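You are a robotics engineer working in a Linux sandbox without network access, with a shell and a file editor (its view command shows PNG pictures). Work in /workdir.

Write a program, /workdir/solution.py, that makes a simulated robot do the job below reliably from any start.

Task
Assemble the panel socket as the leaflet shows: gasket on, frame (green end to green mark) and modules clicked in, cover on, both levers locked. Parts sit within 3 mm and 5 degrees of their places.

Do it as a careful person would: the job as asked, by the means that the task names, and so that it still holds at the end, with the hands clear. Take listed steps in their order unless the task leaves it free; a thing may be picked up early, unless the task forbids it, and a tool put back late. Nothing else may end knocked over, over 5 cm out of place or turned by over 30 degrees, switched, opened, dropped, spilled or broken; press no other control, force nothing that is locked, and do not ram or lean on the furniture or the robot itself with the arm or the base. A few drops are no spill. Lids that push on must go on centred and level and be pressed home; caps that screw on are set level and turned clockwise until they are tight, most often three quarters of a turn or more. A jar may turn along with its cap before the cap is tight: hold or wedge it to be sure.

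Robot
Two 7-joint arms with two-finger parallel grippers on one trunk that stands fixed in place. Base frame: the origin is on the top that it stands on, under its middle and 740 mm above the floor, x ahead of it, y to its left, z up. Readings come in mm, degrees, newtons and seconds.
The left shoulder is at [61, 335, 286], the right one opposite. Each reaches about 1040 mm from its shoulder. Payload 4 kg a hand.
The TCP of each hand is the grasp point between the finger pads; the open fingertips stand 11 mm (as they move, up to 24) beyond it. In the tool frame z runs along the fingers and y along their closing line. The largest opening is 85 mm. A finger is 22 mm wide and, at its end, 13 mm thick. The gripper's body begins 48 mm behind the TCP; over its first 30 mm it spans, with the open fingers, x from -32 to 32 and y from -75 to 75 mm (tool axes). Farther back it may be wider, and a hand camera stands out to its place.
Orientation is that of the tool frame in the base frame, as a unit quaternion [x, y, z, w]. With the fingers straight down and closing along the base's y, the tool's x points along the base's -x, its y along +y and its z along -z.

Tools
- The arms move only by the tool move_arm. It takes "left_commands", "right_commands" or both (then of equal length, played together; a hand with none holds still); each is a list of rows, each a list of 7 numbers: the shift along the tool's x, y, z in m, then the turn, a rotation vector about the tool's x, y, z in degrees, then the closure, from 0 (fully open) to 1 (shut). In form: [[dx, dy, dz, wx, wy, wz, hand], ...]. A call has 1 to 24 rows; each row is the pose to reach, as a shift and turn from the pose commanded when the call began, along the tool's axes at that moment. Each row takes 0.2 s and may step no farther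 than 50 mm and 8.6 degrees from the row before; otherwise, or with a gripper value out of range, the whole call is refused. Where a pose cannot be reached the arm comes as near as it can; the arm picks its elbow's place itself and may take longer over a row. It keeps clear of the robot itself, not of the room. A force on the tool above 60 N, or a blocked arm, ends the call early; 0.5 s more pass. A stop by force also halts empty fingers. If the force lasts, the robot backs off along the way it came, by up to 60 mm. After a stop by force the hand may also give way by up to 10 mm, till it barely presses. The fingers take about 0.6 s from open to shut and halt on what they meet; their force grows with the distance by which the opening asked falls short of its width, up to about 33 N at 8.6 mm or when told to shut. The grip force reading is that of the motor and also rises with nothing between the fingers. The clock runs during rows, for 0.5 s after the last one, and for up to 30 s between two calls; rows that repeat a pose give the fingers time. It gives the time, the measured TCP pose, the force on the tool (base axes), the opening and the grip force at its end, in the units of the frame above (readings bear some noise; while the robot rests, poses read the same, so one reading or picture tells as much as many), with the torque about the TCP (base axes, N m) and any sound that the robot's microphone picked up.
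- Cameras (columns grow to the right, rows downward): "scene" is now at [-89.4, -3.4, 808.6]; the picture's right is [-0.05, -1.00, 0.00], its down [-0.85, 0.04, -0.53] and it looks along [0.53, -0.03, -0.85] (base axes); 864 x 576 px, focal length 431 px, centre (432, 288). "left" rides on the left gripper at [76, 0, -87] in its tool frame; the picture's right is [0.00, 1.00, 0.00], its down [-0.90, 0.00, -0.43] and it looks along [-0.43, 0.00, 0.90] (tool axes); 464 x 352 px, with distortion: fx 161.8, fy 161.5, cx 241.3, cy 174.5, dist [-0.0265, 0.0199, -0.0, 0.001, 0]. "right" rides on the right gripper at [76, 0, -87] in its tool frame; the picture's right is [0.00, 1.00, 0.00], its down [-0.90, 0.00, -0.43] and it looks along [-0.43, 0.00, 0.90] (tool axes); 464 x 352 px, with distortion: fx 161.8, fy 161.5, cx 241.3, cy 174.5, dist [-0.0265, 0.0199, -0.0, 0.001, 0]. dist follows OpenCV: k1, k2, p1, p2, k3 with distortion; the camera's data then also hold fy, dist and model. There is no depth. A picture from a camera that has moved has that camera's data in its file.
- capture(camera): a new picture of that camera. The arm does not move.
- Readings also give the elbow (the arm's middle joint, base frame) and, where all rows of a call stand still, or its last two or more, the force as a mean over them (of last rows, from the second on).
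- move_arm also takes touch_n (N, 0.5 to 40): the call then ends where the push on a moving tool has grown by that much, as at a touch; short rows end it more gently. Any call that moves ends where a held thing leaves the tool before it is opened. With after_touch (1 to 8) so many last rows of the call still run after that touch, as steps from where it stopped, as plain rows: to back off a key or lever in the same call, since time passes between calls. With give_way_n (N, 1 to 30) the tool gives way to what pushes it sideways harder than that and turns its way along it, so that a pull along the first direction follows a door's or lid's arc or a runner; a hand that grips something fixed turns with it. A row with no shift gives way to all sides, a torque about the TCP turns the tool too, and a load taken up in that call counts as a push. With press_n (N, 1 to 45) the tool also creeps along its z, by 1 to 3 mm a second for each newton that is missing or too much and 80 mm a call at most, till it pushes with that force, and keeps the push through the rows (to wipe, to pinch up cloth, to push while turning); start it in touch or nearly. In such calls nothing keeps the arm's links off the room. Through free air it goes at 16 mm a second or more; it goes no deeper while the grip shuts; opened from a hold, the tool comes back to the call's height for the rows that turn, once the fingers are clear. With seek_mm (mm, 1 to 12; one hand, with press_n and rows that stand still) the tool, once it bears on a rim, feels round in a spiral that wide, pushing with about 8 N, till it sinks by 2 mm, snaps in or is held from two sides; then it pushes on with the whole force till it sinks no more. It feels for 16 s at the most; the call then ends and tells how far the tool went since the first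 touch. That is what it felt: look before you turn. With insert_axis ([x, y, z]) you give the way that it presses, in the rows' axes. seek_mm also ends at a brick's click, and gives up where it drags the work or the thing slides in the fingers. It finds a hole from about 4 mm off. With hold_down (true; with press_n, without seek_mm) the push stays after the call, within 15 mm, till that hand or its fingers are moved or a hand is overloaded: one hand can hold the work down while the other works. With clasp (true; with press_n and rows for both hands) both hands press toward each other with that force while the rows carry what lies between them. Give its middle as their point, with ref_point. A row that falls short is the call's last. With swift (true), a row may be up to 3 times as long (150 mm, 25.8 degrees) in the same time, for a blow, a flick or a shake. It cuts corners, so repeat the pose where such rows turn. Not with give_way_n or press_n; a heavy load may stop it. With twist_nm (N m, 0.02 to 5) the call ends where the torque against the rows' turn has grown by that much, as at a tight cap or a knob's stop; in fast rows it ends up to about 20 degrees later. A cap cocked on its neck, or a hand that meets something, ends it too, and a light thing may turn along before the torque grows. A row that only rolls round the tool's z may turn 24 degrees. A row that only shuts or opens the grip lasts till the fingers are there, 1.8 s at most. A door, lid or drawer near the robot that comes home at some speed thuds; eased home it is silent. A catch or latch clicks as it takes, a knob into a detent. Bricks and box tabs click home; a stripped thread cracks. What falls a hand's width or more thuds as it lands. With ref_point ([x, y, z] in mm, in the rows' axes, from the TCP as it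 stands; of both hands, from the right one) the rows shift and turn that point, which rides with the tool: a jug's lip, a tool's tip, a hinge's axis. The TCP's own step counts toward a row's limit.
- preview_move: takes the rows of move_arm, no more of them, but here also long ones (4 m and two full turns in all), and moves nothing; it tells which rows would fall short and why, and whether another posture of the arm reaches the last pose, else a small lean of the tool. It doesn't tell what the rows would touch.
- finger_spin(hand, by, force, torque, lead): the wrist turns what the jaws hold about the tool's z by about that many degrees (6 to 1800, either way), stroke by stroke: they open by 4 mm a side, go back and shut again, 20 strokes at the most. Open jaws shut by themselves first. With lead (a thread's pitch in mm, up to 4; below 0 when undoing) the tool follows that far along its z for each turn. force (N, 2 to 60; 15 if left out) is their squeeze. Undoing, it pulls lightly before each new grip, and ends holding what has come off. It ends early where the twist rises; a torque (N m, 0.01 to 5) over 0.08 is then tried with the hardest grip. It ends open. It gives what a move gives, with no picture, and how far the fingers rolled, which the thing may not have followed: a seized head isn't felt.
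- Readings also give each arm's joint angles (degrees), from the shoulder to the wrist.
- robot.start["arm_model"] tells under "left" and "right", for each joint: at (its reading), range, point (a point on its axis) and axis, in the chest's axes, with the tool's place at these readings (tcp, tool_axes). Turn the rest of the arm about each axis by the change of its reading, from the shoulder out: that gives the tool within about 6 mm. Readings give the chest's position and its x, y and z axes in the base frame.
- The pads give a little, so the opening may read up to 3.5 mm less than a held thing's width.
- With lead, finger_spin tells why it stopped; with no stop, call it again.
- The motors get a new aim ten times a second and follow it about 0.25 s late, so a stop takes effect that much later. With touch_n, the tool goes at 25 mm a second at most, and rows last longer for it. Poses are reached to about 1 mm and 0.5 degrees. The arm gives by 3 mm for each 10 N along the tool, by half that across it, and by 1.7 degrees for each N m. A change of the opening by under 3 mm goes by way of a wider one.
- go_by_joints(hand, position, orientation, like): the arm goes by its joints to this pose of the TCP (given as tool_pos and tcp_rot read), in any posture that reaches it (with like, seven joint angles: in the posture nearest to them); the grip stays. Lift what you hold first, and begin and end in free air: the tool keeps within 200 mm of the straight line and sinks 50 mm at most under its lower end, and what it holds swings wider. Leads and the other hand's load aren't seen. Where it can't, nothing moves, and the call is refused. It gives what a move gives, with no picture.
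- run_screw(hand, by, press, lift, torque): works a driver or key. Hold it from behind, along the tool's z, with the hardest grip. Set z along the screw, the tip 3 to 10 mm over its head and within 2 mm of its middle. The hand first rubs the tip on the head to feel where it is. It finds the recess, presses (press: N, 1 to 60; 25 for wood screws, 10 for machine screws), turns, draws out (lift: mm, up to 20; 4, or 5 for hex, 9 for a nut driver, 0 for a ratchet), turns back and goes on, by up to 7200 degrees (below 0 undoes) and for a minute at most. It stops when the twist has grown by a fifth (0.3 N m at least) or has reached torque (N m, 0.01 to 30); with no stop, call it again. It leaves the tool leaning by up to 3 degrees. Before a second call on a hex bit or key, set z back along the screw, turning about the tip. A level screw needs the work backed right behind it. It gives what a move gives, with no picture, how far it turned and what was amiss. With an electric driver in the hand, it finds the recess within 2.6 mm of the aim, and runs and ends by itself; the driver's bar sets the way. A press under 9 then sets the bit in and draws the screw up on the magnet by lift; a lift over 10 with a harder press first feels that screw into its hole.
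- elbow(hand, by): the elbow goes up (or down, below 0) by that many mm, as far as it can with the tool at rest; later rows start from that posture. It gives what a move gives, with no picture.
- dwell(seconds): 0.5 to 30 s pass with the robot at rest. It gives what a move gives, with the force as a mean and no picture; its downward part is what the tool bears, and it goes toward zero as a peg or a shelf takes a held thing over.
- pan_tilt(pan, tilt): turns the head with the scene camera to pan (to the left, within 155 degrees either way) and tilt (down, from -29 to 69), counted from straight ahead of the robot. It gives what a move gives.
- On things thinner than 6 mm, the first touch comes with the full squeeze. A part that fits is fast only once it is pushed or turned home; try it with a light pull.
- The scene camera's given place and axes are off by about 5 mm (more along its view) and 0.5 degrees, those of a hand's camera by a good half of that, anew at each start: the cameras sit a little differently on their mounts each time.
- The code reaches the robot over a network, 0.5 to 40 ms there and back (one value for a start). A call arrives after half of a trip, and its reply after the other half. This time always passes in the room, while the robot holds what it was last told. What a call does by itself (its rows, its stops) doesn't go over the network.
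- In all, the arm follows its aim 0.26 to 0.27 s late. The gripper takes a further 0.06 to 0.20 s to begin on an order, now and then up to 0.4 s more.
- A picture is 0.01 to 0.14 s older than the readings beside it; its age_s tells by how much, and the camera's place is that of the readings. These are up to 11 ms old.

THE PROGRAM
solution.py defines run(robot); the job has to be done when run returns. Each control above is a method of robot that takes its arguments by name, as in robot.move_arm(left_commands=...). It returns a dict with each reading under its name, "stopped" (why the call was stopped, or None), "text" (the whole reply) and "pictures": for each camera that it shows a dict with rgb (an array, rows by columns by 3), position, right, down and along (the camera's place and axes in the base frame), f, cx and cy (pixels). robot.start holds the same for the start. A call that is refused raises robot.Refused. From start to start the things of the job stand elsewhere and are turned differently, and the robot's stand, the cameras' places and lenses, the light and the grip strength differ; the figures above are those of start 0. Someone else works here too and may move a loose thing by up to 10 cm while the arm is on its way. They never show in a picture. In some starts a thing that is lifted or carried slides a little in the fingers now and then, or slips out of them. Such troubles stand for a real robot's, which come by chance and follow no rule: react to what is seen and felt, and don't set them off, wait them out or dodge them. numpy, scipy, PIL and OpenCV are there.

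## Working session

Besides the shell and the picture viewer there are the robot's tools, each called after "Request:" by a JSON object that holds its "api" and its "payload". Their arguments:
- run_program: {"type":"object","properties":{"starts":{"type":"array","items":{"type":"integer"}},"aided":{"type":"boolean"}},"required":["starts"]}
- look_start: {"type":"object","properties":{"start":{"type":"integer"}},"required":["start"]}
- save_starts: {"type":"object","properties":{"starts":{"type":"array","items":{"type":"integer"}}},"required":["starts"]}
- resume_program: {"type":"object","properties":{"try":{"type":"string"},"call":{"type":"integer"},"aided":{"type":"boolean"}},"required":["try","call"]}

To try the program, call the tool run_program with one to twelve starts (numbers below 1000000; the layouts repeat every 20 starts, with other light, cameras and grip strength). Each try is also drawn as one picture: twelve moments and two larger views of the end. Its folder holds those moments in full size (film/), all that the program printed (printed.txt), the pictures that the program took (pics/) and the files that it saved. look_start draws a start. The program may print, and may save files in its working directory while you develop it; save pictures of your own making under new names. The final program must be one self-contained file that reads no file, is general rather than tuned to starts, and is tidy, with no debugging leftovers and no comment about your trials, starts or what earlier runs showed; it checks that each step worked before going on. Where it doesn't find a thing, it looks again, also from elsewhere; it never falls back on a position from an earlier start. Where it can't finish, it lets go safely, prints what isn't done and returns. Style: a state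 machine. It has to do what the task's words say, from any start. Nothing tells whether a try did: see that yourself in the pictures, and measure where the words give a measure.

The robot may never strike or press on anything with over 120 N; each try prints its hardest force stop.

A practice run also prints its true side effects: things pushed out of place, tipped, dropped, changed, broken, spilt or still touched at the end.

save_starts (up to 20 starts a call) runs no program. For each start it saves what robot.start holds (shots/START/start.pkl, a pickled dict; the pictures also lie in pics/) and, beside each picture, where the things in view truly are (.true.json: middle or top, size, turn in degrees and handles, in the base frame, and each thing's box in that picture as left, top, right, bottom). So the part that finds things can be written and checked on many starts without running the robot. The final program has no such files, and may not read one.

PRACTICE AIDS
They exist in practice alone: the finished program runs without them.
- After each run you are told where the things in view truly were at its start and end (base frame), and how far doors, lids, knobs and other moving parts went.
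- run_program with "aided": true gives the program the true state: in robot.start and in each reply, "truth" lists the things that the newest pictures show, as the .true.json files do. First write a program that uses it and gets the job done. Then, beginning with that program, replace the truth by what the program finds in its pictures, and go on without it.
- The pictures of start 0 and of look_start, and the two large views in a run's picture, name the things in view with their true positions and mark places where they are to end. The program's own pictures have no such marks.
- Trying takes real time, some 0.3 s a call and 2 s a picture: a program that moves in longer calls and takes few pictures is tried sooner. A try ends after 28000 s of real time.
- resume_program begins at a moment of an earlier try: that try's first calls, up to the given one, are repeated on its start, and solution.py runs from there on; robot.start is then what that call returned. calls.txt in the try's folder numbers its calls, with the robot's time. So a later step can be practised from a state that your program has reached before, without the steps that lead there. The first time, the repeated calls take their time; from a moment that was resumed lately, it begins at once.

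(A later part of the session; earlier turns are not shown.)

View /workdir/runs/042_start122/film.png

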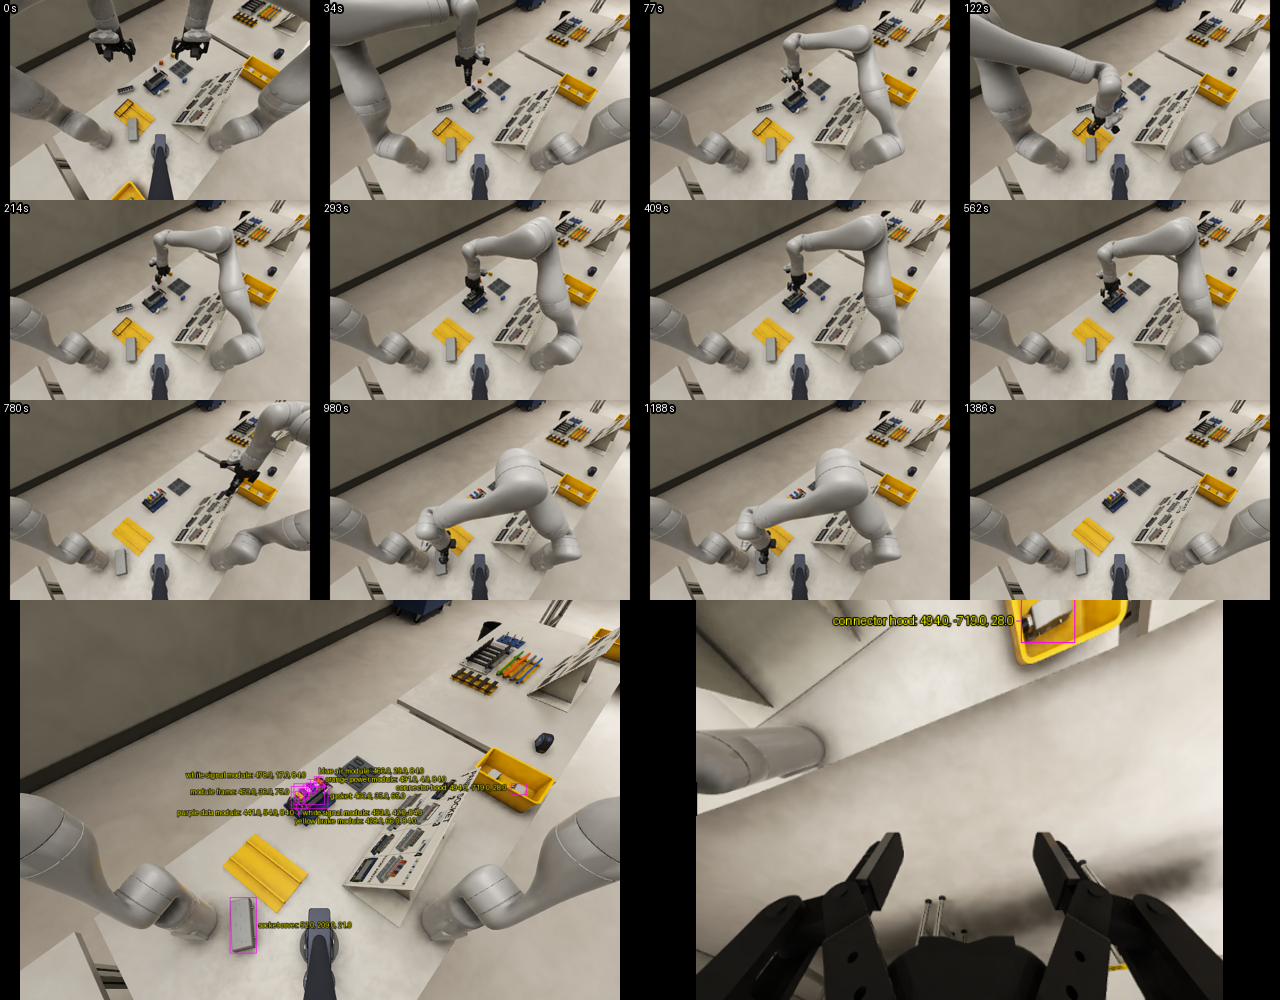

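```bash
cd /workdir; cat src/e_arm.py src/f_cell.py
```

```text
# ======================================================================== arms

FULL_OPENING = 85.0
DOWN = turn(180 * Y)
UPPER_ARM, FOREARM, WRIST_TO_TCP = 421.0, 314.0, 310.0
NEAREST_WRIST, FARTHEST_WRIST = 262.0, 700.0
FOREARM_SPACE = np.array([box(380, 380, (-50, 100))])
UPPER_ARM_RADIUS = 62.0
MOST_SAG = 40.0


class Trouble(Exception):
    """A step didn't work."""


def heading_of(tool):
    """The yaw of a hand that points more or less down; at zero its camera is on the robot's side."""
    r = (tool @ DOWN)[:3, :3]
    return float(np.degrees(np.arctan2(r[1, 0] - r[0, 1], r[0, 0] + r[1, 1])))


def in_steps(start, waypoints, step=40.0):
    """The poses along straight lines through the waypoints, as close together as the rows of a move."""
    poses = []
    for end in waypoints:
        count = int(max(distance(start, end) / step, angle_between(start, end) / 8.0)) + 1
        poses += [blend(start, end, k / count) for k in range(1, count + 1)]
        start = end
    return poses


class Arm:
    """One arm: its readings, the pose it was last told to take, and its camera's mount."""

    def __init__(self, robot, side):
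        self.robot, self.side = robot, side
        self.sign = 1 if side == "left" else -1
        self.mount = NOMINAL_MOUNT
        self.shoulder = np.array([60.0, self.sign * 330.0, robot.start["chest position"][2]])
        self.home = flat(*self.shoulder[:2], 380, self.sign * 65) @ flat(400, 0, 0, self.sign * 90) @ DOWN
        self.ridge = np.zeros((0, 3))  # points that the upper arm has to pass over
        self.heard_snap = False
        self.bumps = 0
        self.read(robot.start)
        self.aim = self.pose
        self.opening = min(self.width, FULL_OPENING)

    def read(self, reply):
        self.pose = pose_of(reply[self.side + "_tool_pos"], Rotation.from_quat(reply[self.side + "_tcp_rot"]))
        self.width, self.elbow = reply[self.side + "_width"], reply[self.side + "_elbow"]
        self.force = np.array(reply.get(self.side + "_mean force", reply[self.side + "_force"]))
        self.heard_snap |= "snap" in str(reply.get("heard"))
        return reply

    def rest(self):
        return self.read(self.robot.dwell(seconds=0.5))

    def picture(self):
        self.rest()
        return View(self.robot.capture(camera=self.side)["pictures"][self.side], self)

    def commands(self, poses):
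        """The rows for these poses. Their rotation vectors go on past half a turn instead of flipping."""
        closure = float(np.clip(1 - self.opening / FULL_OPENING, 0, 1))
        rows, last = [], np.zeros(3)
        for pose in poses:
            step = inverse(self.aim) @ pose
            rotvec = rotvec_between(np.eye(4), step)
            last = min((rotvec + whole * unit(rotvec) for whole in (0, -360, 360)),
                       key=lambda way: np.linalg.norm(way - last))
            rows.append([*map(float, step[:3, 3] / 1000), *map(float, last), closure])
        return {self.side + "_commands": rows}

    def move(self, *waypoints, opening=None, step=40.0, hold=0, **options):
        """Goes through the waypoints in straight lines. Tells whether it got through without a stop."""
        self.opening = self.opening if opening is None else opening
        poses = in_steps(self.aim, waypoints or [self.aim], step)
        poses += poses[-1:] * hold
        for first in range(0, len(poses), 24):
            batch = poses[first:first + 24]
            leeway = 15 + 0.03 * distance(self.aim, batch[-1])
            reply = self.read(self.robot.move_arm(**self.commands(batch), **options))
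            self.aim = pose_of(batch[-1][:3, 3], Rotation.from_matrix(batch[-1][:3, :3]))
            if reply["stopped"] or distance(self.aim, self.pose) > leeway:
                self.bumps += "passed its limit" in str(reply["stopped"])
                self.aim = self.pose
                return False
        return True

    def travel(self, poses, opening):
        """A move through free air. The elbow sinks as the hand turns and tilts, so it is raised on the way."""
        leg = 23 if all(pose[2, 2] < -0.85 for pose in poses) else 6
        for first in range(0, len(poses), leg):
            if not self.move(*poses[first:first + leg], opening=opening, hold=1):
                raise Trouble(f"the {self.side} arm was stopped on its way")
            sag = self.shoulder[2] + self.to_elbow(self.pose)[2] - self.elbow[2]
            if sag > MOST_SAG:
                self.read(self.robot.elbow(hand=self.side, by=float(sag - 10)))
        if distance(self.aim, self.pose) > 2.5 or angle_between(self.aim, self.pose) > 1.2:
            self.aim = self.pose
            self.move(poses[-1], hold=1)

    def can_follow(self, path, then=()):
        """Asks the robot whether the arm can go along the path from where it is, and on through a few more poses."""
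        poses = path[::-(len(path) // (24 - len(then)) + 1)][::-1] + list(then)
        reply = self.robot.preview_move(**self.commands(poses))
        return self.side + " hand would fall short" not in reply

    def settle(self, target, tolerance=0.6, tries=6):
        """Works the tool onto the target by its readings, against the friction in the joints."""
        for attempt in range(tries):
            error = target[:3, 3] - self.pose[:3, 3]
            if np.linalg.norm(error * [1, 1, 0.5]) < tolerance and angle_between(self.pose, target) < 0.5:
                return
            gain = 0.9 if attempt == 0 else 0.6
            nudge = turn_about(self.aim[:3, 3], 0.6 * rotvec_between(self.pose, target))
            self.move(shift(gain * error) @ nudge @ self.aim, hold=1, touch_n=10)

    def seek(self, force):
        """Presses straight down, feeling round for a way in."""
        self.move(press_n=force, seek_mm=4, insert_axis=(-self.aim[2, :3]).tolist())
        self.aim = self.pose

    def unfold(self):
        """Brings the arm into its plain posture, elbow up, at a high place out of the way."""
        self.read(self.robot.go_by_joints(
            hand=self.side, position=self.home[:3, 3].tolist(),
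            orientation=Rotation.from_matrix(self.home[:3, :3]).as_quat().tolist(),
            like=[-65.0, 10.0, 0.0, 80.0, 0.0, 90.0, 90.0]))
        self.aim = self.home

    def to_wrist(self, pose):
        return apply(pose, -WRIST_TO_TCP * Z) - self.shoulder

    def to_elbow(self, pose):
        """From the shoulder to the elbow, in the plain posture."""
        line = self.to_wrist(pose)
        length, ahead = np.linalg.norm(line), unit(line)
        along = min((UPPER_ARM ** 2 - FOREARM ** 2 + length ** 2) / (2 * length), UPPER_ARM)
        return along * ahead + np.sqrt(UPPER_ARM ** 2 - along ** 2) * unit(Z - ahead[2] * ahead)

    def azimuth(self, pose):
        dx, dy, _ = self.to_wrist(pose)
        return float(np.degrees(np.arctan2(dy, dx)))

    def winding(self, pose):
        """The hand's heading against the arm's own, counted from the middle of the last joint's range."""
        return (heading_of(pose) - self.azimuth(pose)) % 360 - 180

    def strain(self, pose):
        """How awkward the pose is for this arm in its plain posture: 0 at ease, above 1 out of reach."""
        line, upper_arm, ridge = self.to_wrist(pose), self.to_elbow(pose), self.ridge - self.shoulder
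        bend = np.degrees(np.arccos(np.clip(unit(line - upper_arm) @ pose[:3, 2], -1, 1)))
        nearest = np.clip(ridge @ upper_arm / UPPER_ARM ** 2, 0.25, 1)[:, None] * upper_arm
        berth = np.linalg.norm(ridge - nearest, axis=1).min(initial=np.inf) - UPPER_ARM_RADIUS
        return float(max(0, 1 + (np.linalg.norm(line) - FARTHEST_WRIST) / 80, 1 - berth / 15,
                         1 + (NEAREST_WRIST - np.linalg.norm(line[:2])) / 60, (bend - 90) / 20,
                         (abs(self.winding(pose)) - 100) / 55, (abs(self.azimuth(pose)) - 90) / 30))

    def within_reach(self, pose):
        """The pose, shifted toward or away from the shoulder as far as its reach calls for."""
        line = self.to_wrist(pose)
        radius = np.linalg.norm(line[:2])
        limit = np.sqrt(max(FARTHEST_WRIST ** 2 - line[2] ** 2, NEAREST_WRIST ** 2))
        return shift(*line[:2] * (np.clip(radius, NEAREST_WRIST, limit) / radius - 1), 0) @ pose

    def sweep(self, start, end):
        """Poses from start to end, turning the hand the way that the last joint allows."""
        headings = np.array([heading_of(start), heading_of(end)])
        wanted = self.winding(end) - self.winding(start) + self.azimuth(end) - self.azimuth(start)
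        headings[1] += 360 * round((wanted - headings[1] + headings[0]) / 360)
        first, last = (turn_about(pose[:3, 3], -heading * Z) @ pose for pose, heading in zip((start, end), headings))
        turning = abs(headings[1] - headings[0]) + angle_between(first, last)
        poses = []
        for share in np.linspace(0, 1, int(max(distance(start, end) / 38, turning / 7.9)) + 2):
            pose = blend(first, last, share)
            poses.append(self.within_reach(turn_about(pose[:3, 3], np.interp(share, [0, 1], headings) * Z) @ pose))
        return poses


# ======================================================================== the work cell

ROUTE_HEIGHTS = (70, 95, 120, 155, 200, 250, 320)
LIFT = 50.0
TRUNK_BERTH = 220.0


def off_trunk(pose):
    """The pose, moved ahead if it lies close to the robot's trunk, which overhangs the table."""
    return shift(max(0, TRUNK_BERTH - max(abs(pose[:2, 3]))) * X) @ pose


class Cell:
    """What is known of the table, and the arms' ways over it. One arm works while the other waits at its home."""

    def __init__(self, robot):
        self.arms = [Arm(robot, side) for side in ("left", "right")]
        self.things = []
        self.leaflet = None
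        self.held = None  # a Thing whose pose is in the tool frame
        self.tried = []  # poses of the tool at which a grasp has been tried
        self.spots = []  # places where parts have been set down
        self.floor = TALLEST_THING  # below this height there may be things that aren't known yet

    def bodies(self, *without):
        return [ROBOT] + [thing.body for thing in self.things if thing not in without]

    def movers(self, tool, width):
        """The hand at this pose, and what it holds."""
        held = [Body(self.held.kind.shape.solids, tool @ self.held.pose)] if self.held else []
        return [Body(gripper_solids(width), tool), *held]

    def raised(self, tool, width, height):
        """The pose, lifted as far as it takes to have the hand and its load over that height."""
        return shift(0, 0, max(0, height - min(mover.lowest() for mover in self.movers(tool, width)))) @ tool

    def forearm_room(self, tool):
        """The gap between the leaflet and the space round the wrist in which the forearm may lie."""
        if not self.leaflet:
            return np.inf
        wrist = flat(*apply(tool, -WRIST_TO_TCP * Z), yaw_of(self.leaflet.pose))
        return Body(FOREARM_SPACE, wrist).gap(self.leaflet.body)

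    def room(self, tool, width, bodies):
        """The narrowest gap round the forearm, the hand and its load at this pose."""
        return min(self.forearm_room(tool), *(min([mover.lowest() - self.floor] + [mover.gap(body) for body in bodies])
                                              for mover in self.movers(tool, width)))

    def route(self, target, opening):
        """The lowest clear way of the working arm to the target: up, across and down. None where there is none."""
        ends = [self.arm.aim, target]
        return self.route_by(ends[:1], ends[1:], opening) or self.route_by(
            [ends[0], off_trunk(ends[0])], [off_trunk(ends[1]), ends[1]], opening)

    def route_by(self, way_out, way_in, opening):
        """A route that begins and ends with these poses."""
        arm, bodies = self.arm, self.bodies()
        widths = [arm.width] if self.held else [arm.width, opening]
        for berth, height in [(10, height) for height in ROUTE_HEIGHTS] + [(1, height) for height in ROUTE_HEIGHTS[3:]]:
            across = arm.sweep(*(self.raised(pose, min(widths), height) for pose in (way_out[-1], way_in[0])))
            up, down = in_steps(arm.aim, [*way_out[1:], across[0]]), in_steps(across[-1], way_in)
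            legs = ((across, berth), (down, 0), (up, min(0, self.room(arm.aim, max(widths), bodies) - 1)))
            passing = [mover for pose in across[1:-1] if self.leaflet for mover in self.movers(pose, max(widths))]
            if (all(self.room(pose, max(widths), bodies) > least for poses, least in legs for pose in poses)
                    and all(mover.gap(self.leaflet.body) > 35 for mover in passing)):
                return up + in_steps(across[0], [*across, across[-1]]) + down
        return None

    def when_lifted(self, part, arm, tool, width):
        """The cell as it will be when an arm has taken the part with the tool at this pose, and lifted it."""
        later = copy(self)
        later.things = [thing for thing in self.things if thing is not part]
        later.held = Thing(part.kind, inverse(tool) @ part.pose)
        later.arm = copy(arm)
        later.arm.aim, later.arm.width = shift(0, 0, LIFT) @ tool, width
        return later

    def use(self, arm):
        if arm is not self.arm:
            self.park()
            self.arm = arm

    def park(self):
        """Takes the working arm home, where it gets back its plain posture."""
        arm = self.arm
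        if distance(arm.aim, arm.home) < 20:
            return
        if not self.go(arm.home, FULL_OPENING):
            arm.move(arm.within_reach(at_height(arm.aim, max(arm.aim[2, 3], arm.home[2, 3]))), step=20)
            if arm.pose[2, 3] < TALLEST_THING + 60:
                raise Trouble(f"the {arm.side} arm has no way to its home")
        arm.unfold()

    def go(self, target, opening, then=()):
        """Takes the working arm to the target, if it can get there and on through the poses that follow."""
        path = self.route(target, opening)
        if not path or not self.arm.can_follow(path, then):
            return False
        self.arm.travel(path, opening)
        return True

    def effort(self, arm, pose):
        """What it costs to bring an arm to a pose."""
        turning = abs(arm.winding(pose) - arm.winding(arm.aim)) / 250
        repeats = sum(distance(pose, tried) < 12 and abs(pose[:3, 1] @ tried[:3, 1]) > 0.98 for tried in self.tried)
        return arm.strain(pose) ** 2 + turning + 0.7 * (arm is not self.arm) + 1.5 * repeats

    def reach(self, options, opening):
        """Goes to the cheapest of the options (cost, arm, pose) that can be reached, and gives its pose or None."""
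        options = sorted(((cost + self.effort(arm, pose), arm, pose) for cost, arm, pose in options
                          if arm.strain(pose) < 1), key=lambda option: option[0])
        tried = []
        for _, arm, pose in options:
            if tried.count(arm) < 5 and self.room(pose, opening, self.bodies()) > 8:
                tried.append(arm)
                self.use(arm)
                if self.go(pose, opening):
                    return pose
        return None

    def look(self, target, height, sideways=(0,), headings=range(0, 360, 30), arms=None, fault=lambda eye: 0):
        """A list with a picture of a point, or an empty one. fault gives a cost for each place of the camera."""
        options = []
        for arm in arms or self.arms:
            level_axis = np.cross(Z, unit((target - arm.shoulder) * [1, 1, 0]))
            for lean, heading, side in itertools.product(range(-36, 37, 12), headings, sideways):
                pose = (shift(target) @ turn(lean * level_axis) @ turn(heading * Z)
                        @ shift(76 - 0.17 * height, side, height - 86) @ DOWN)
                if arm.strain(pose) < 1:
                    options.append((abs(lean) / 20 + fault((pose @ arm.mount)[:3, 3]), arm, pose))
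        if self.reach(options, FULL_OPENING) is None:
            return []
        view = self.arm.picture()
        if self.leaflet:
            view.ignore(apply(self.leaflet.pose, LEAFLET_SHEET))
        return [view]

    def look_round(self, thing, height=170, count=2):
        """Pictures of a thing, from places apart where the least of it is hidden."""
        points = apply(thing.pose, thing.kind.shape.corners)
        others = [body for body in self.bodies(thing) if body.gap(thing.body) < 120]
        aside = height * count / (count + 6)
        views = []

        def fault(eye):
            hidden = sum(body.hides(points, eye, -1.5).mean() for body in others)
            alike = sum(max(0, 1 - np.linalg.norm(eye - view.camera[:3, 3]) / (height / 2)) for view in views)
            return 3 * hidden + 4 * alike

        for _ in range(count):
            views += self.look(thing.middle, height, (-aside, aside), fault=fault)
        return views

    def look_from_all_sides(self, place, height, first_bearing):
        """Pictures of a place from five points of a ring."""
        aside, views = 0.5 * height, []
        for bearing in first_bearing + np.arange(0, 360, 72):
            wanted = place + apply(turn(bearing * Z), (aside, 0, height))
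            views += self.look(place, height, (-aside, 0, aside), fault=lambda eye: np.linalg.norm(eye - wanted) / 25)
        return views

    def look_at_face(self, thing, face):
        """A picture of a thing, obliquely from the side to which one of its faces is turned."""
        to_face = abs(face @ thing.pose[:3, :3]) @ thing.kind.shape.span / 2
        points = thing.middle + (to_face + 3) * face + [-4 * Z, 4 * Z]
        others = self.bodies(thing)

        def fault(eye):
            hidden = sum(body.hides(points, eye, 1).mean() for body in others)
            return 4 * hidden + 12 * max(0, 0.62 - unit(eye - thing.middle) @ face)

        return self.look(thing.middle, 170, (-130, 130), fault=fault)
```

```bash
cd /workdir; cat src/g_planning.py; cat dev/mc2.py
```

```text
# ======================================================================== planning grasps

LEANS = range(-60, 61, 15)
PAD = np.array([(x, 0, -z) for x in np.arange(-10, 11, 2) for z in np.arange(0.5, 30)], float)
PAD_CELL_AREA = 2.0
RELEASE_MARGIN = 8.0
HOVER = 26.0
OVER_TABLE = 0.8  # how close the fingertips come to it
MOST_PLANS = 16
GASKET_DEPTHS = (3, 4.5, 7)


@dataclass(eq=False)
class Step:
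    """A part's place. The heights are those of its underside over that place."""
    kind: Kind
    seat: np.ndarray
    clear: float  # where it is clear of all that is fitted before it
    entry: float  # where it meets the rim that guides it
    release: float  # where it is let go
    depths: tuple  # how far the fingers may reach down its sides
    top: float = 0.0  # where it is pressed home, if it is

    def seats(self):
        return [self.seat] if self.kind is FRAME_KIND else [self.seat, self.seat @ turn(180 * Z)]

    def guides(self, pose):
        """Tells whether a part at this pose has entered its guide."""
        x, y, z = apply(inverse(self.seat), pose[:3, 3])
        return np.hypot(x, y) < 3 and z < self.entry - 3 and min(angle_between(seat, pose) for seat in self.seats()) < 8


def steps_for(socket, module_kinds):
    """The leaflet's steps, up to the levers."""
    modules = [Step(kind, socket @ shift(x, 0, 67), 42, 19, 12.5, (11, 15), top=34)
               for kind, x in zip(module_kinds, SLOT_X)]
    return [Step(GASKET_KIND, socket @ shift(0, 0, SHOULDER_Z), 30, 13, 3, GASKET_DEPTHS),
            Step(FRAME_KIND, socket @ shift(0, 0, 64), 28, 11, 0, (8, 12), top=FRAME_HEIGHT),
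            *modules,
            Step(COVER_KIND, socket @ shift(0, 0, 67), 46, 8, 0, (25, 29), top=COVER_HEIGHT)]


@dataclass
class Grasp:
    tool: np.ndarray  # in the part's frame
    width: float
    least_width: float  # what the width may come to if the part turns
    depth: float
    cost: float


@dataclass
class Pick:
    """How a grasp takes a part from where it lies."""
    opening: float
    slide: np.ndarray  # the shift that frees the part before it is lifted
    cost: float


@dataclass
class Plan:
    arm: Arm
    grasp: Grasp
    pick: Pick
    goal: np.ndarray  # the part's pose when it is let go
    cost: float

    def way_in(self, part):
        """The tool's poses over the part and at it."""
        tool = part.pose @ self.grasp.tool
        return [tool @ shift(0, 0, -self.grasp.depth - HOVER), tool]


def clear_of_pins(shape, tool, width):
    return not shape.pins or Body(np.array(shape.pins), np.eye(4)).gap(Body(gripper_solids(width), tool)) > 1


def grasps_on(part, depths, rough):
    """All grasps from above on two opposite sides of a part, with enough of the pads on it.

    Rough ones take a long part near its end, the gasket by one wall, or a module askew or by two corners.
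    They only serve to move the part.
    """
    shape = part.kind.shape
    level = np.argmax(abs(part.pose[2, :3]))
    down, height = -np.sign(part.pose[2, level]) * np.eye(3)[level], shape.span[level]
    depths = {min(depth, part.body.lowest() + height - OVER_TABLE) for depth in depths}
    blocks = [(shape.middle, shape.span)]
    if rough and part.kind is GASKET_KIND and level == 2:
        blocks += [(wall.mean(axis=0), np.ptp(wall, axis=0)) for wall in shape.solids]
    for (middle, span), normal in itertools.product(blocks, np.delete(np.eye(3), level, axis=0)):
        across, length = normal @ span, abs(np.cross(normal, down)) @ span
        diagonal = np.degrees(np.arctan2(length, across))
        twists = (0, -min(diagonal, 27), min(diagonal, 27)) if rough and part.kind.is_module else (0,)
        ends = (-0.42, 0.42, -0.31, 0.31) if rough and length > 60 and span is shape.span else ()
        offsets = length * np.array([*part.kind.grip_span * np.linspace(-1, 1, 5), *ends])
        for twist, side in itertools.product(twists, (1, -1)) if across < 60 else ():
            closing = apply(turn(twist * down), side * normal)
            top = shift(middle - down * height / 2)
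            top[:3, :3] = np.column_stack([np.cross(closing, down), closing, down])
            width = abs(closing) @ span
            roughness = 2 * bool(twist) + np.linalg.norm(middle - shape.middle) / 15
            face, worth = (8, 2) if abs(twist) == diagonal else (length, 1)
            for depth, lean in itertools.product(depths, LEANS):
                tips = shift(0, 0, depth - 11 * abs(np.sin(np.radians(lean)))) @ turn(lean * Y)
                pad = apply(tips, PAD)
                pad = pad[(pad[:, 2] > 0) & (pad[:, 2] < height)]
                for offset in offsets if len(pad) else ():
                    sideways = offset - pad[:, 0].mean()
                    area = worth * PAD_CELL_AREA * np.sum(abs(pad[:, 0] + sideways) < face / 2)
                    cost = abs(lean) / 30 + 2.5 * abs(offset) / length + max(0, 2 - area / 80) + roughness
                    tool = top @ shift(sideways * X) @ tips @ shift(0, 0, -fingertip_reach(width))
                    if area > (40 if part.kind is GASKET_KIND else 70) and clear_of_pins(shape, tool, width):
                        yield Grasp(tool, width, min(across, length) if twist else across, depth, cost)


def tightness(gap):
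    """The cost of passing this close to something."""
    return max(0, 4 - gap) / 3 + max(0, 1 - gap) * 2


def pick_with(grasp, part, bodies):
    """The opening and the way out for a grasp, or None where the neighbours leave no room for it."""
    tool = part.pose @ grasp.tool
    closed = Body(gripper_solids(grasp.width), tool)
    gaps = [closed.gap(body) for body in bodies]
    if min(gaps) < 0 or Body(gripper_solids(grasp.least_width), tool).lowest() < 0.5:
        return None
    bodies = [ROBOT] + [body for body, gap in zip(bodies, gaps) if min(gap, part.body.gap(body)) < 45]

    def room_round(width, pose):
        hand = Body(gripper_solids(width), pose)
        return min(hand.gap(body) for body in bodies)

    def way_in(margin):
        backs = np.linspace(0, grasp.depth + HOVER, 4)
        return min(room_round(grasp.width + 2 * margin, tool @ shift(0, 0, -back)) for back in backs)

    def way_out(slide):
        for share in (0.5, 1) if slide.any() else ():
            moved = Body(part.body.solids, shift(share * slide + 2 * Z) @ part.pose)
            if any(moved.gap(body) < min(0, part.body.gap(body)) for body in bodies):
                return -np.inf
        lifts = [shift(slide + height * Z) for height in (6, 14, 24, 36, 50)]
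        return min(min(room_round(grasp.width, lift @ tool),
                       *(Body(part.body.solids, lift @ part.pose).gap(body) + 1 - min(0, part.body.gap(body))
                         for body in bodies)) for lift in lifts)

    cost, margin = min((tightness(way_in(margin)) + (8 - margin) / 6, margin) for margin in (8, 5.5, 3.5))
    slides = [np.zeros(3)] + [apply(turn(yaw * Z), reach * X) for reach in (8, 16, 26) for yaw in range(0, 360, 45)]
    best = (np.inf, None)
    for slide in slides if cost < 4.5 else ():
        if np.linalg.norm(slide) / 16 < best[0]:
            best = min(best, (np.linalg.norm(slide) / 16 + tightness(way_out(slide)), slide), key=lambda way: way[0])
    return Pick(grasp.width + 2 * margin, best[1], cost + best[0]) if best[0] < 6 else None


def holdable(goals, tool):
    """The goals (cost, pose) at which a tool with this pose in the part's frame has its fingers level and downward."""
    return [(cost, goal) for cost, goal in goals if goal[2] @ tool[:, 2] < -0.45 and abs(goal[2] @ tool[:, 1]) < 0.15]


def plans_for(part, cell, grasps, goals):
    """The best ways to bring a part to one of the goals (cost, pose)."""
    bodies, options, plans = cell.bodies(part), [], []
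    for grasp in grasps:
        tool, fitting = part.pose @ grasp.tool, holdable(goals, grasp.tool)
        for arm in cell.arms if fitting and cell.forearm_room(tool) > 5 else ():
            if arm.strain(tool) < 1:
                cost = grasp.cost + cell.effort(arm, tool)
                options.append((cost + min(extra for extra, _ in fitting), cost, grasp, arm, fitting))
    for least, cost, grasp, arm, fitting in sorted(options, key=lambda option: option[0]):
        if sum(plan.cost < least + 1 for plan in plans) >= MOST_PLANS:
            break
        pick = pick_with(grasp, part, bodies)
        ends = sorted(((extra + arm.strain(goal @ grasp.tool) ** 2, goal) for extra, goal in (fitting if pick else ())
                       if arm.strain(shift(0, 0, 40) @ goal @ grasp.tool) < 1), key=lambda end: end[0])
        widths = (grasp.width, grasp.width + RELEASE_MARGIN)
        clear = (Plan(arm, grasp, pick, goal, cost + extra + pick.cost) for extra, goal in ends[:16]
                 if cell.forearm_room(goal @ grasp.tool) > 15
                 and all(cell.room(goal @ grasp.tool, width, bodies) > 0.5 for width in widths))
        plans += itertools.islice(clear, 2)
    return sorted(plans, key=lambda plan: plan.cost)


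def fitting_plans(part, step, cell):
    """The ways to bring an upright part straight to its place."""
    goals = [(0, shift(0, 0, step.release) @ seat) for seat in step.seats()]
    return plans_for(part, cell, grasps_on(part, step.depths, rough=False) if part.pose[2, 2] > 0.7 else [], goals)


def free_spots(part, cell, socket):
    """Spots of bare table on the leaflet's side of the socket, as (cost, place)."""
    bodies, reach = cell.bodies(part), part.kind.shape.size
    spots = []
    for x, y in itertools.product(range(-300, 301, 25), range(0, 226, 25)):
        place = socket.pose @ shift(x, y, 0)
        room = min(Body(np.array([box(reach, reach, 240)]), place).gap(body) for body in bodies)
        ease = min(arm.strain(place @ flat(0, 0, 50, yaw) @ DOWN) for arm in cell.arms for yaw in (0, 120, 240))
        post = Body(np.array([box(1, 1, (0, 120))]), place)
        shut_in = sum(max(0, 110 - post.gap(tall)) for tall in (cell.leaflet.body, ROBOT)) / 50
        used = sum(np.linalg.norm(place[:2, 3] - spot[:2]) < 60 for spot in cell.spots)
        spots.append((max(0, 60 - room) / 15 + np.hypot(x, y) / 400 + 2 * ease ** 2 + shut_in + used / 2, place[:3, 3]))
    best = []
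    for cost, place in sorted(spots, key=lambda spot: spot[0]):
        if all(np.linalg.norm(place - other) > 70 for _, other in best):
            best.append((cost, place))
    return best[:4]


def turns_left(kind, up):
    """How many quarter turns a part needs that has this axis of its own upward."""
    x, y, z = np.round(up)
    if kind is GASKET_KIND:
        return 2 * abs(x) + abs(y)
    return 1 - z + (0 if kind.is_module else abs(y))


def turning_cost(part, cell, bodies):
    """How hard it is to take a part with the leaning grasp that gives it its next quarter turn."""
    shape, up = part.kind.shape, part.pose[2, :3]
    costs = [4.0]
    for side, flip in itertools.product([X, Y, Z, -X, -Y, -Z], (1, -1)):
        closing, ahead = flip * np.cross(up, side), -unit(up + side)
        if 1 < abs(closing) @ shape.span < 60 and turns_left(part.kind, side) < turns_left(part.kind, up):
            tool = shift(shape.middle - 20 * ahead + up * (abs(up) @ shape.span) / 2)
            tool[:3, :3] = np.column_stack([np.cross(closing, ahead), closing, ahead])
            strain = min(arm.strain(part.pose @ tool) for arm in cell.arms)
            costs += [2 * strain ** 2] if strain < 0.95 and cell.room(part.pose @ tool, 60, bodies) > 5 else []
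    return min(costs)


def standings(part, cell, socket):
    """Poses (cost, pose) at which a part can be set down: the more upright, or the easier to turn on, the better."""
    bodies, goals = cell.bodies(part), []
    rests = [resting(part.kind.shape, rotvec) for rotvec in (0 * X, 180 * X, 90 * X, -90 * X, 90 * Y, -90 * Y)]
    for (cost, place), rest, yaw in itertools.product(free_spots(part, cell, socket), rests, range(0, 360, 45)):
        stood, turns = Thing(part.kind, flat(*place, yaw) @ rest), turns_left(part.kind, rest[2, :3])
        cost += tightness(min(stood.body.gap(body) for body in bodies) - 5)
        goals.append((cost + (10 * turns + turning_cost(stood, cell, bodies) if turns else 0), stood.pose))
    return goals


def moving_plans(part, cell, socket):
    """The ways to bring a part to a free spot."""
    depths = GASKET_DEPTHS if part.kind is GASKET_KIND else (10, 15, 22, 30)
    return plans_for(part, cell, grasps_on(part, depths, rough=True), standings(part, cell, socket))
"""recombined layouts, planning only"""
from lay import *
import collections, traceback
from multiprocessing import Pool
START=pickle.load(open('/workdir/shots/0/start.pkl','rb'))
K={k.colour[0]:k for k in s.MODULE_KINDS}
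class G: notes=[]; job=None; state=''; worst=0
def move(self,*w,opening=None,**o):
    self.opening=self.opening if opening is None else opening
    if w: self.aim=self.pose=w[-1]
    self.width=self.opening if not G.job.cell.held else G.job.plan.grasp.width
    return True
def can_follow(self,path,then=()):
    m=max(self.strain(p) for p in [*path,*then]); G.worst=max(G.worst,m if m<1.6 else 0); return m<1.6
s.Arm.move=move; s.Arm.travel=lambda a,p,o: move(a,*p,opening=o); s.Arm.can_follow=can_follow
s.Arm.rest=lambda a:None; s.Arm.settle=lambda a,t,*x: move(a,t); s.Arm.unfold=lambda a: move(a,a.home)
class V:
    def __init__(v,a): v.camera=a.pose@a.mount
    def ignore(v,p): pass
s.Arm.picture=lambda a: V(a)
_look=s.Cell.look
def look(c,*a,**k):
    r=_look(c,*a,**k)
    if not r: G.notes.append('nolook:'+G.state+(G.job.part.kind.name[:2] if G.state in('look','check') else ''))
    return r
s.Cell.look=look
class Job(s.Assembly):
    def unfold(j):
        c=j.cell
        for a in c.arms: a.unfold()
        T=j.T; j.socket=T[0]; p=T[0].middle*[1,1,0]
        G.state='locate'; c.look(p,410,(-70,)); c.look(p,410,(70,))
        G.state='leaflet'
        for x in (-170,170): c.look(s.apply(T[1].pose,(x,0,0))*[1,1,0],410)
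        c.things,c.leaflet,c.floor=T[:2],T[1],s.TALLEST_PART
        for a in c.arms: a.ridge=s.apply(T[1].pose,s.LEAFLET_RIDGE)
        for a in sorted(c.arms,key=lambda a:a is not c.arm):
            G.state='cal'+a.side[0]
            h=sorted(s.yaw_of(T[0].pose)+np.arange(0,360,90),key=lambda h:abs(a.winding(s.flat(*T[0].middle,h)@s.DOWN)))
            for ch,side in ((1,-55),(0,-45),(0,45),(2,55)): c.look(T[0].pose[:3,3]+50*s.Z,150,(side,),[h[ch]],[a])
        G.state='survey'; j.overview(0)
        c.things=list(T); c.floor=0; j.steps=s.steps_for(T[0].pose,[K[x] for x in 'owbwpy'])
        return s.State.CHOOSE
    def look(j):
        G.state='look'
        if not j.cell.look_round(j.part): raise s.Trouble('no look at '+j.part.kind.name)
        return s.State.APPROACH
    def grasp(j):
        c,a,p,q=j.cell,j.arm,j.part,j.plan; tool=q.way_in(p)[-1]; c.tried.append(tool); c.things.remove(p)
        c.held=s.Thing(p.kind,s.inverse(q.grasp.tool)); a.move(s.shift(q.pick.slide+52*s.Z)@tool,opening=0)
        if j.after_grasp is s.State.SET_DOWN: G.notes.append('move:'+p.kind.name[:2])
        return j.after_grasp
    def inspect(j): pass
    def insert(j):
        st=j.step; seat=s.shift(0,0,-st.release)@j.plan.goal; j.carry(seat,st.clear); j.arm.move(j.tool_for(seat,st.release)); j.let_go()
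        return s.State.PRESS if st.top else s.State.CHECK
    def set_down(j):
        j.carry(j.plan.goal,s.OVER_SPOT); j.arm.move(j.tool_for(j.plan.goal)); j.let_go(); j.cell.spots.append(j.part.middle)
        return s.State.LOOK if j.part.kind is j.step.kind else s.State.CHOOSE
    def press(j):
        c,st=j.cell,j.step; level=st.seat[2,3]+st.top+s.fingertip_reach(0)
        if c.reach([(0,a,s.at_height(st.seat,level+st.entry+9)@s.turn(y*s.Z)@s.DOWN) for a in c.arms for y in range(0,360,90)],0) is None: raise s.Trouble('no press')
        return j.done(st.seat) if st.kind.is_module else s.State.CHECK
    def check(j):
        G.state='check'; j.part.pose=j.step.seat
        if not j.cell.look_round(j.part,150): raise s.Trouble('no check')
        return j.done(j.step.seat)
s.lever_reach=lambda e,v:0
def one(case):
    k,(x,y,head)=case; T=things(dict(snap=LAY[k])); M=s.inverse(s.flat(x,y,0,head))@s.inverse(T[0].pose)
    for t in T: t.pose=M@t.pose
    if min(s.ROBOT.gap(t.body) for t in T)<25: return None
    if max(min(np.hypot(t.middle[0]-61,t.middle[1]-sg*335) for sg in(1,-1)) for t in T[4:])>760: return None
    G.notes=[]; G.worst=0; out=[]; s.print=lambda *a: out.append(a[0])
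    j=G.job=Job(types.SimpleNamespace(start=START,Refused=KeyError)); j.T=T; t0=time.time()
    try: j.run()
    except Exception: out.append(traceback.format_exc()[-200:])
    cnt=lambda L:' '.join(f'{a}x{n}' if n>1 else a for a,n in collections.Counter(L).items())
    return f"{'ok' if out[-1].startswith('The') else '!!'} {k} {x},{y} {time.time()-t0:.0f}s w{G.worst:.1f} {cnt(G.notes)} | {cnt(out[:-1])}"
if __name__=='__main__':
    rng=np.random.default_rng(int(sys.argv[1]))
    stands=[(sg*x,y,-90-45*sg) for sg in(1,-1) for x,y in((250,300),(300,350),(400,350),(450,200),(350,300),(400,250),(450,300),(350,400))]
    stands+=[(550,50,180),(-550,50,0),(0,-400,90),(300,-350,135),(-300,-350,45)]
    cases=[(k,st) for k in LAY for st in stands]; rng.shuffle(cases:=np.array(cases,dtype=object))
    with Pool(2) as p:
        for r in p.imap_unordered(one,[tuple(c) for c in cases[:int(sys.argv[2])]]):
            if r: print(r,flush=True)
```

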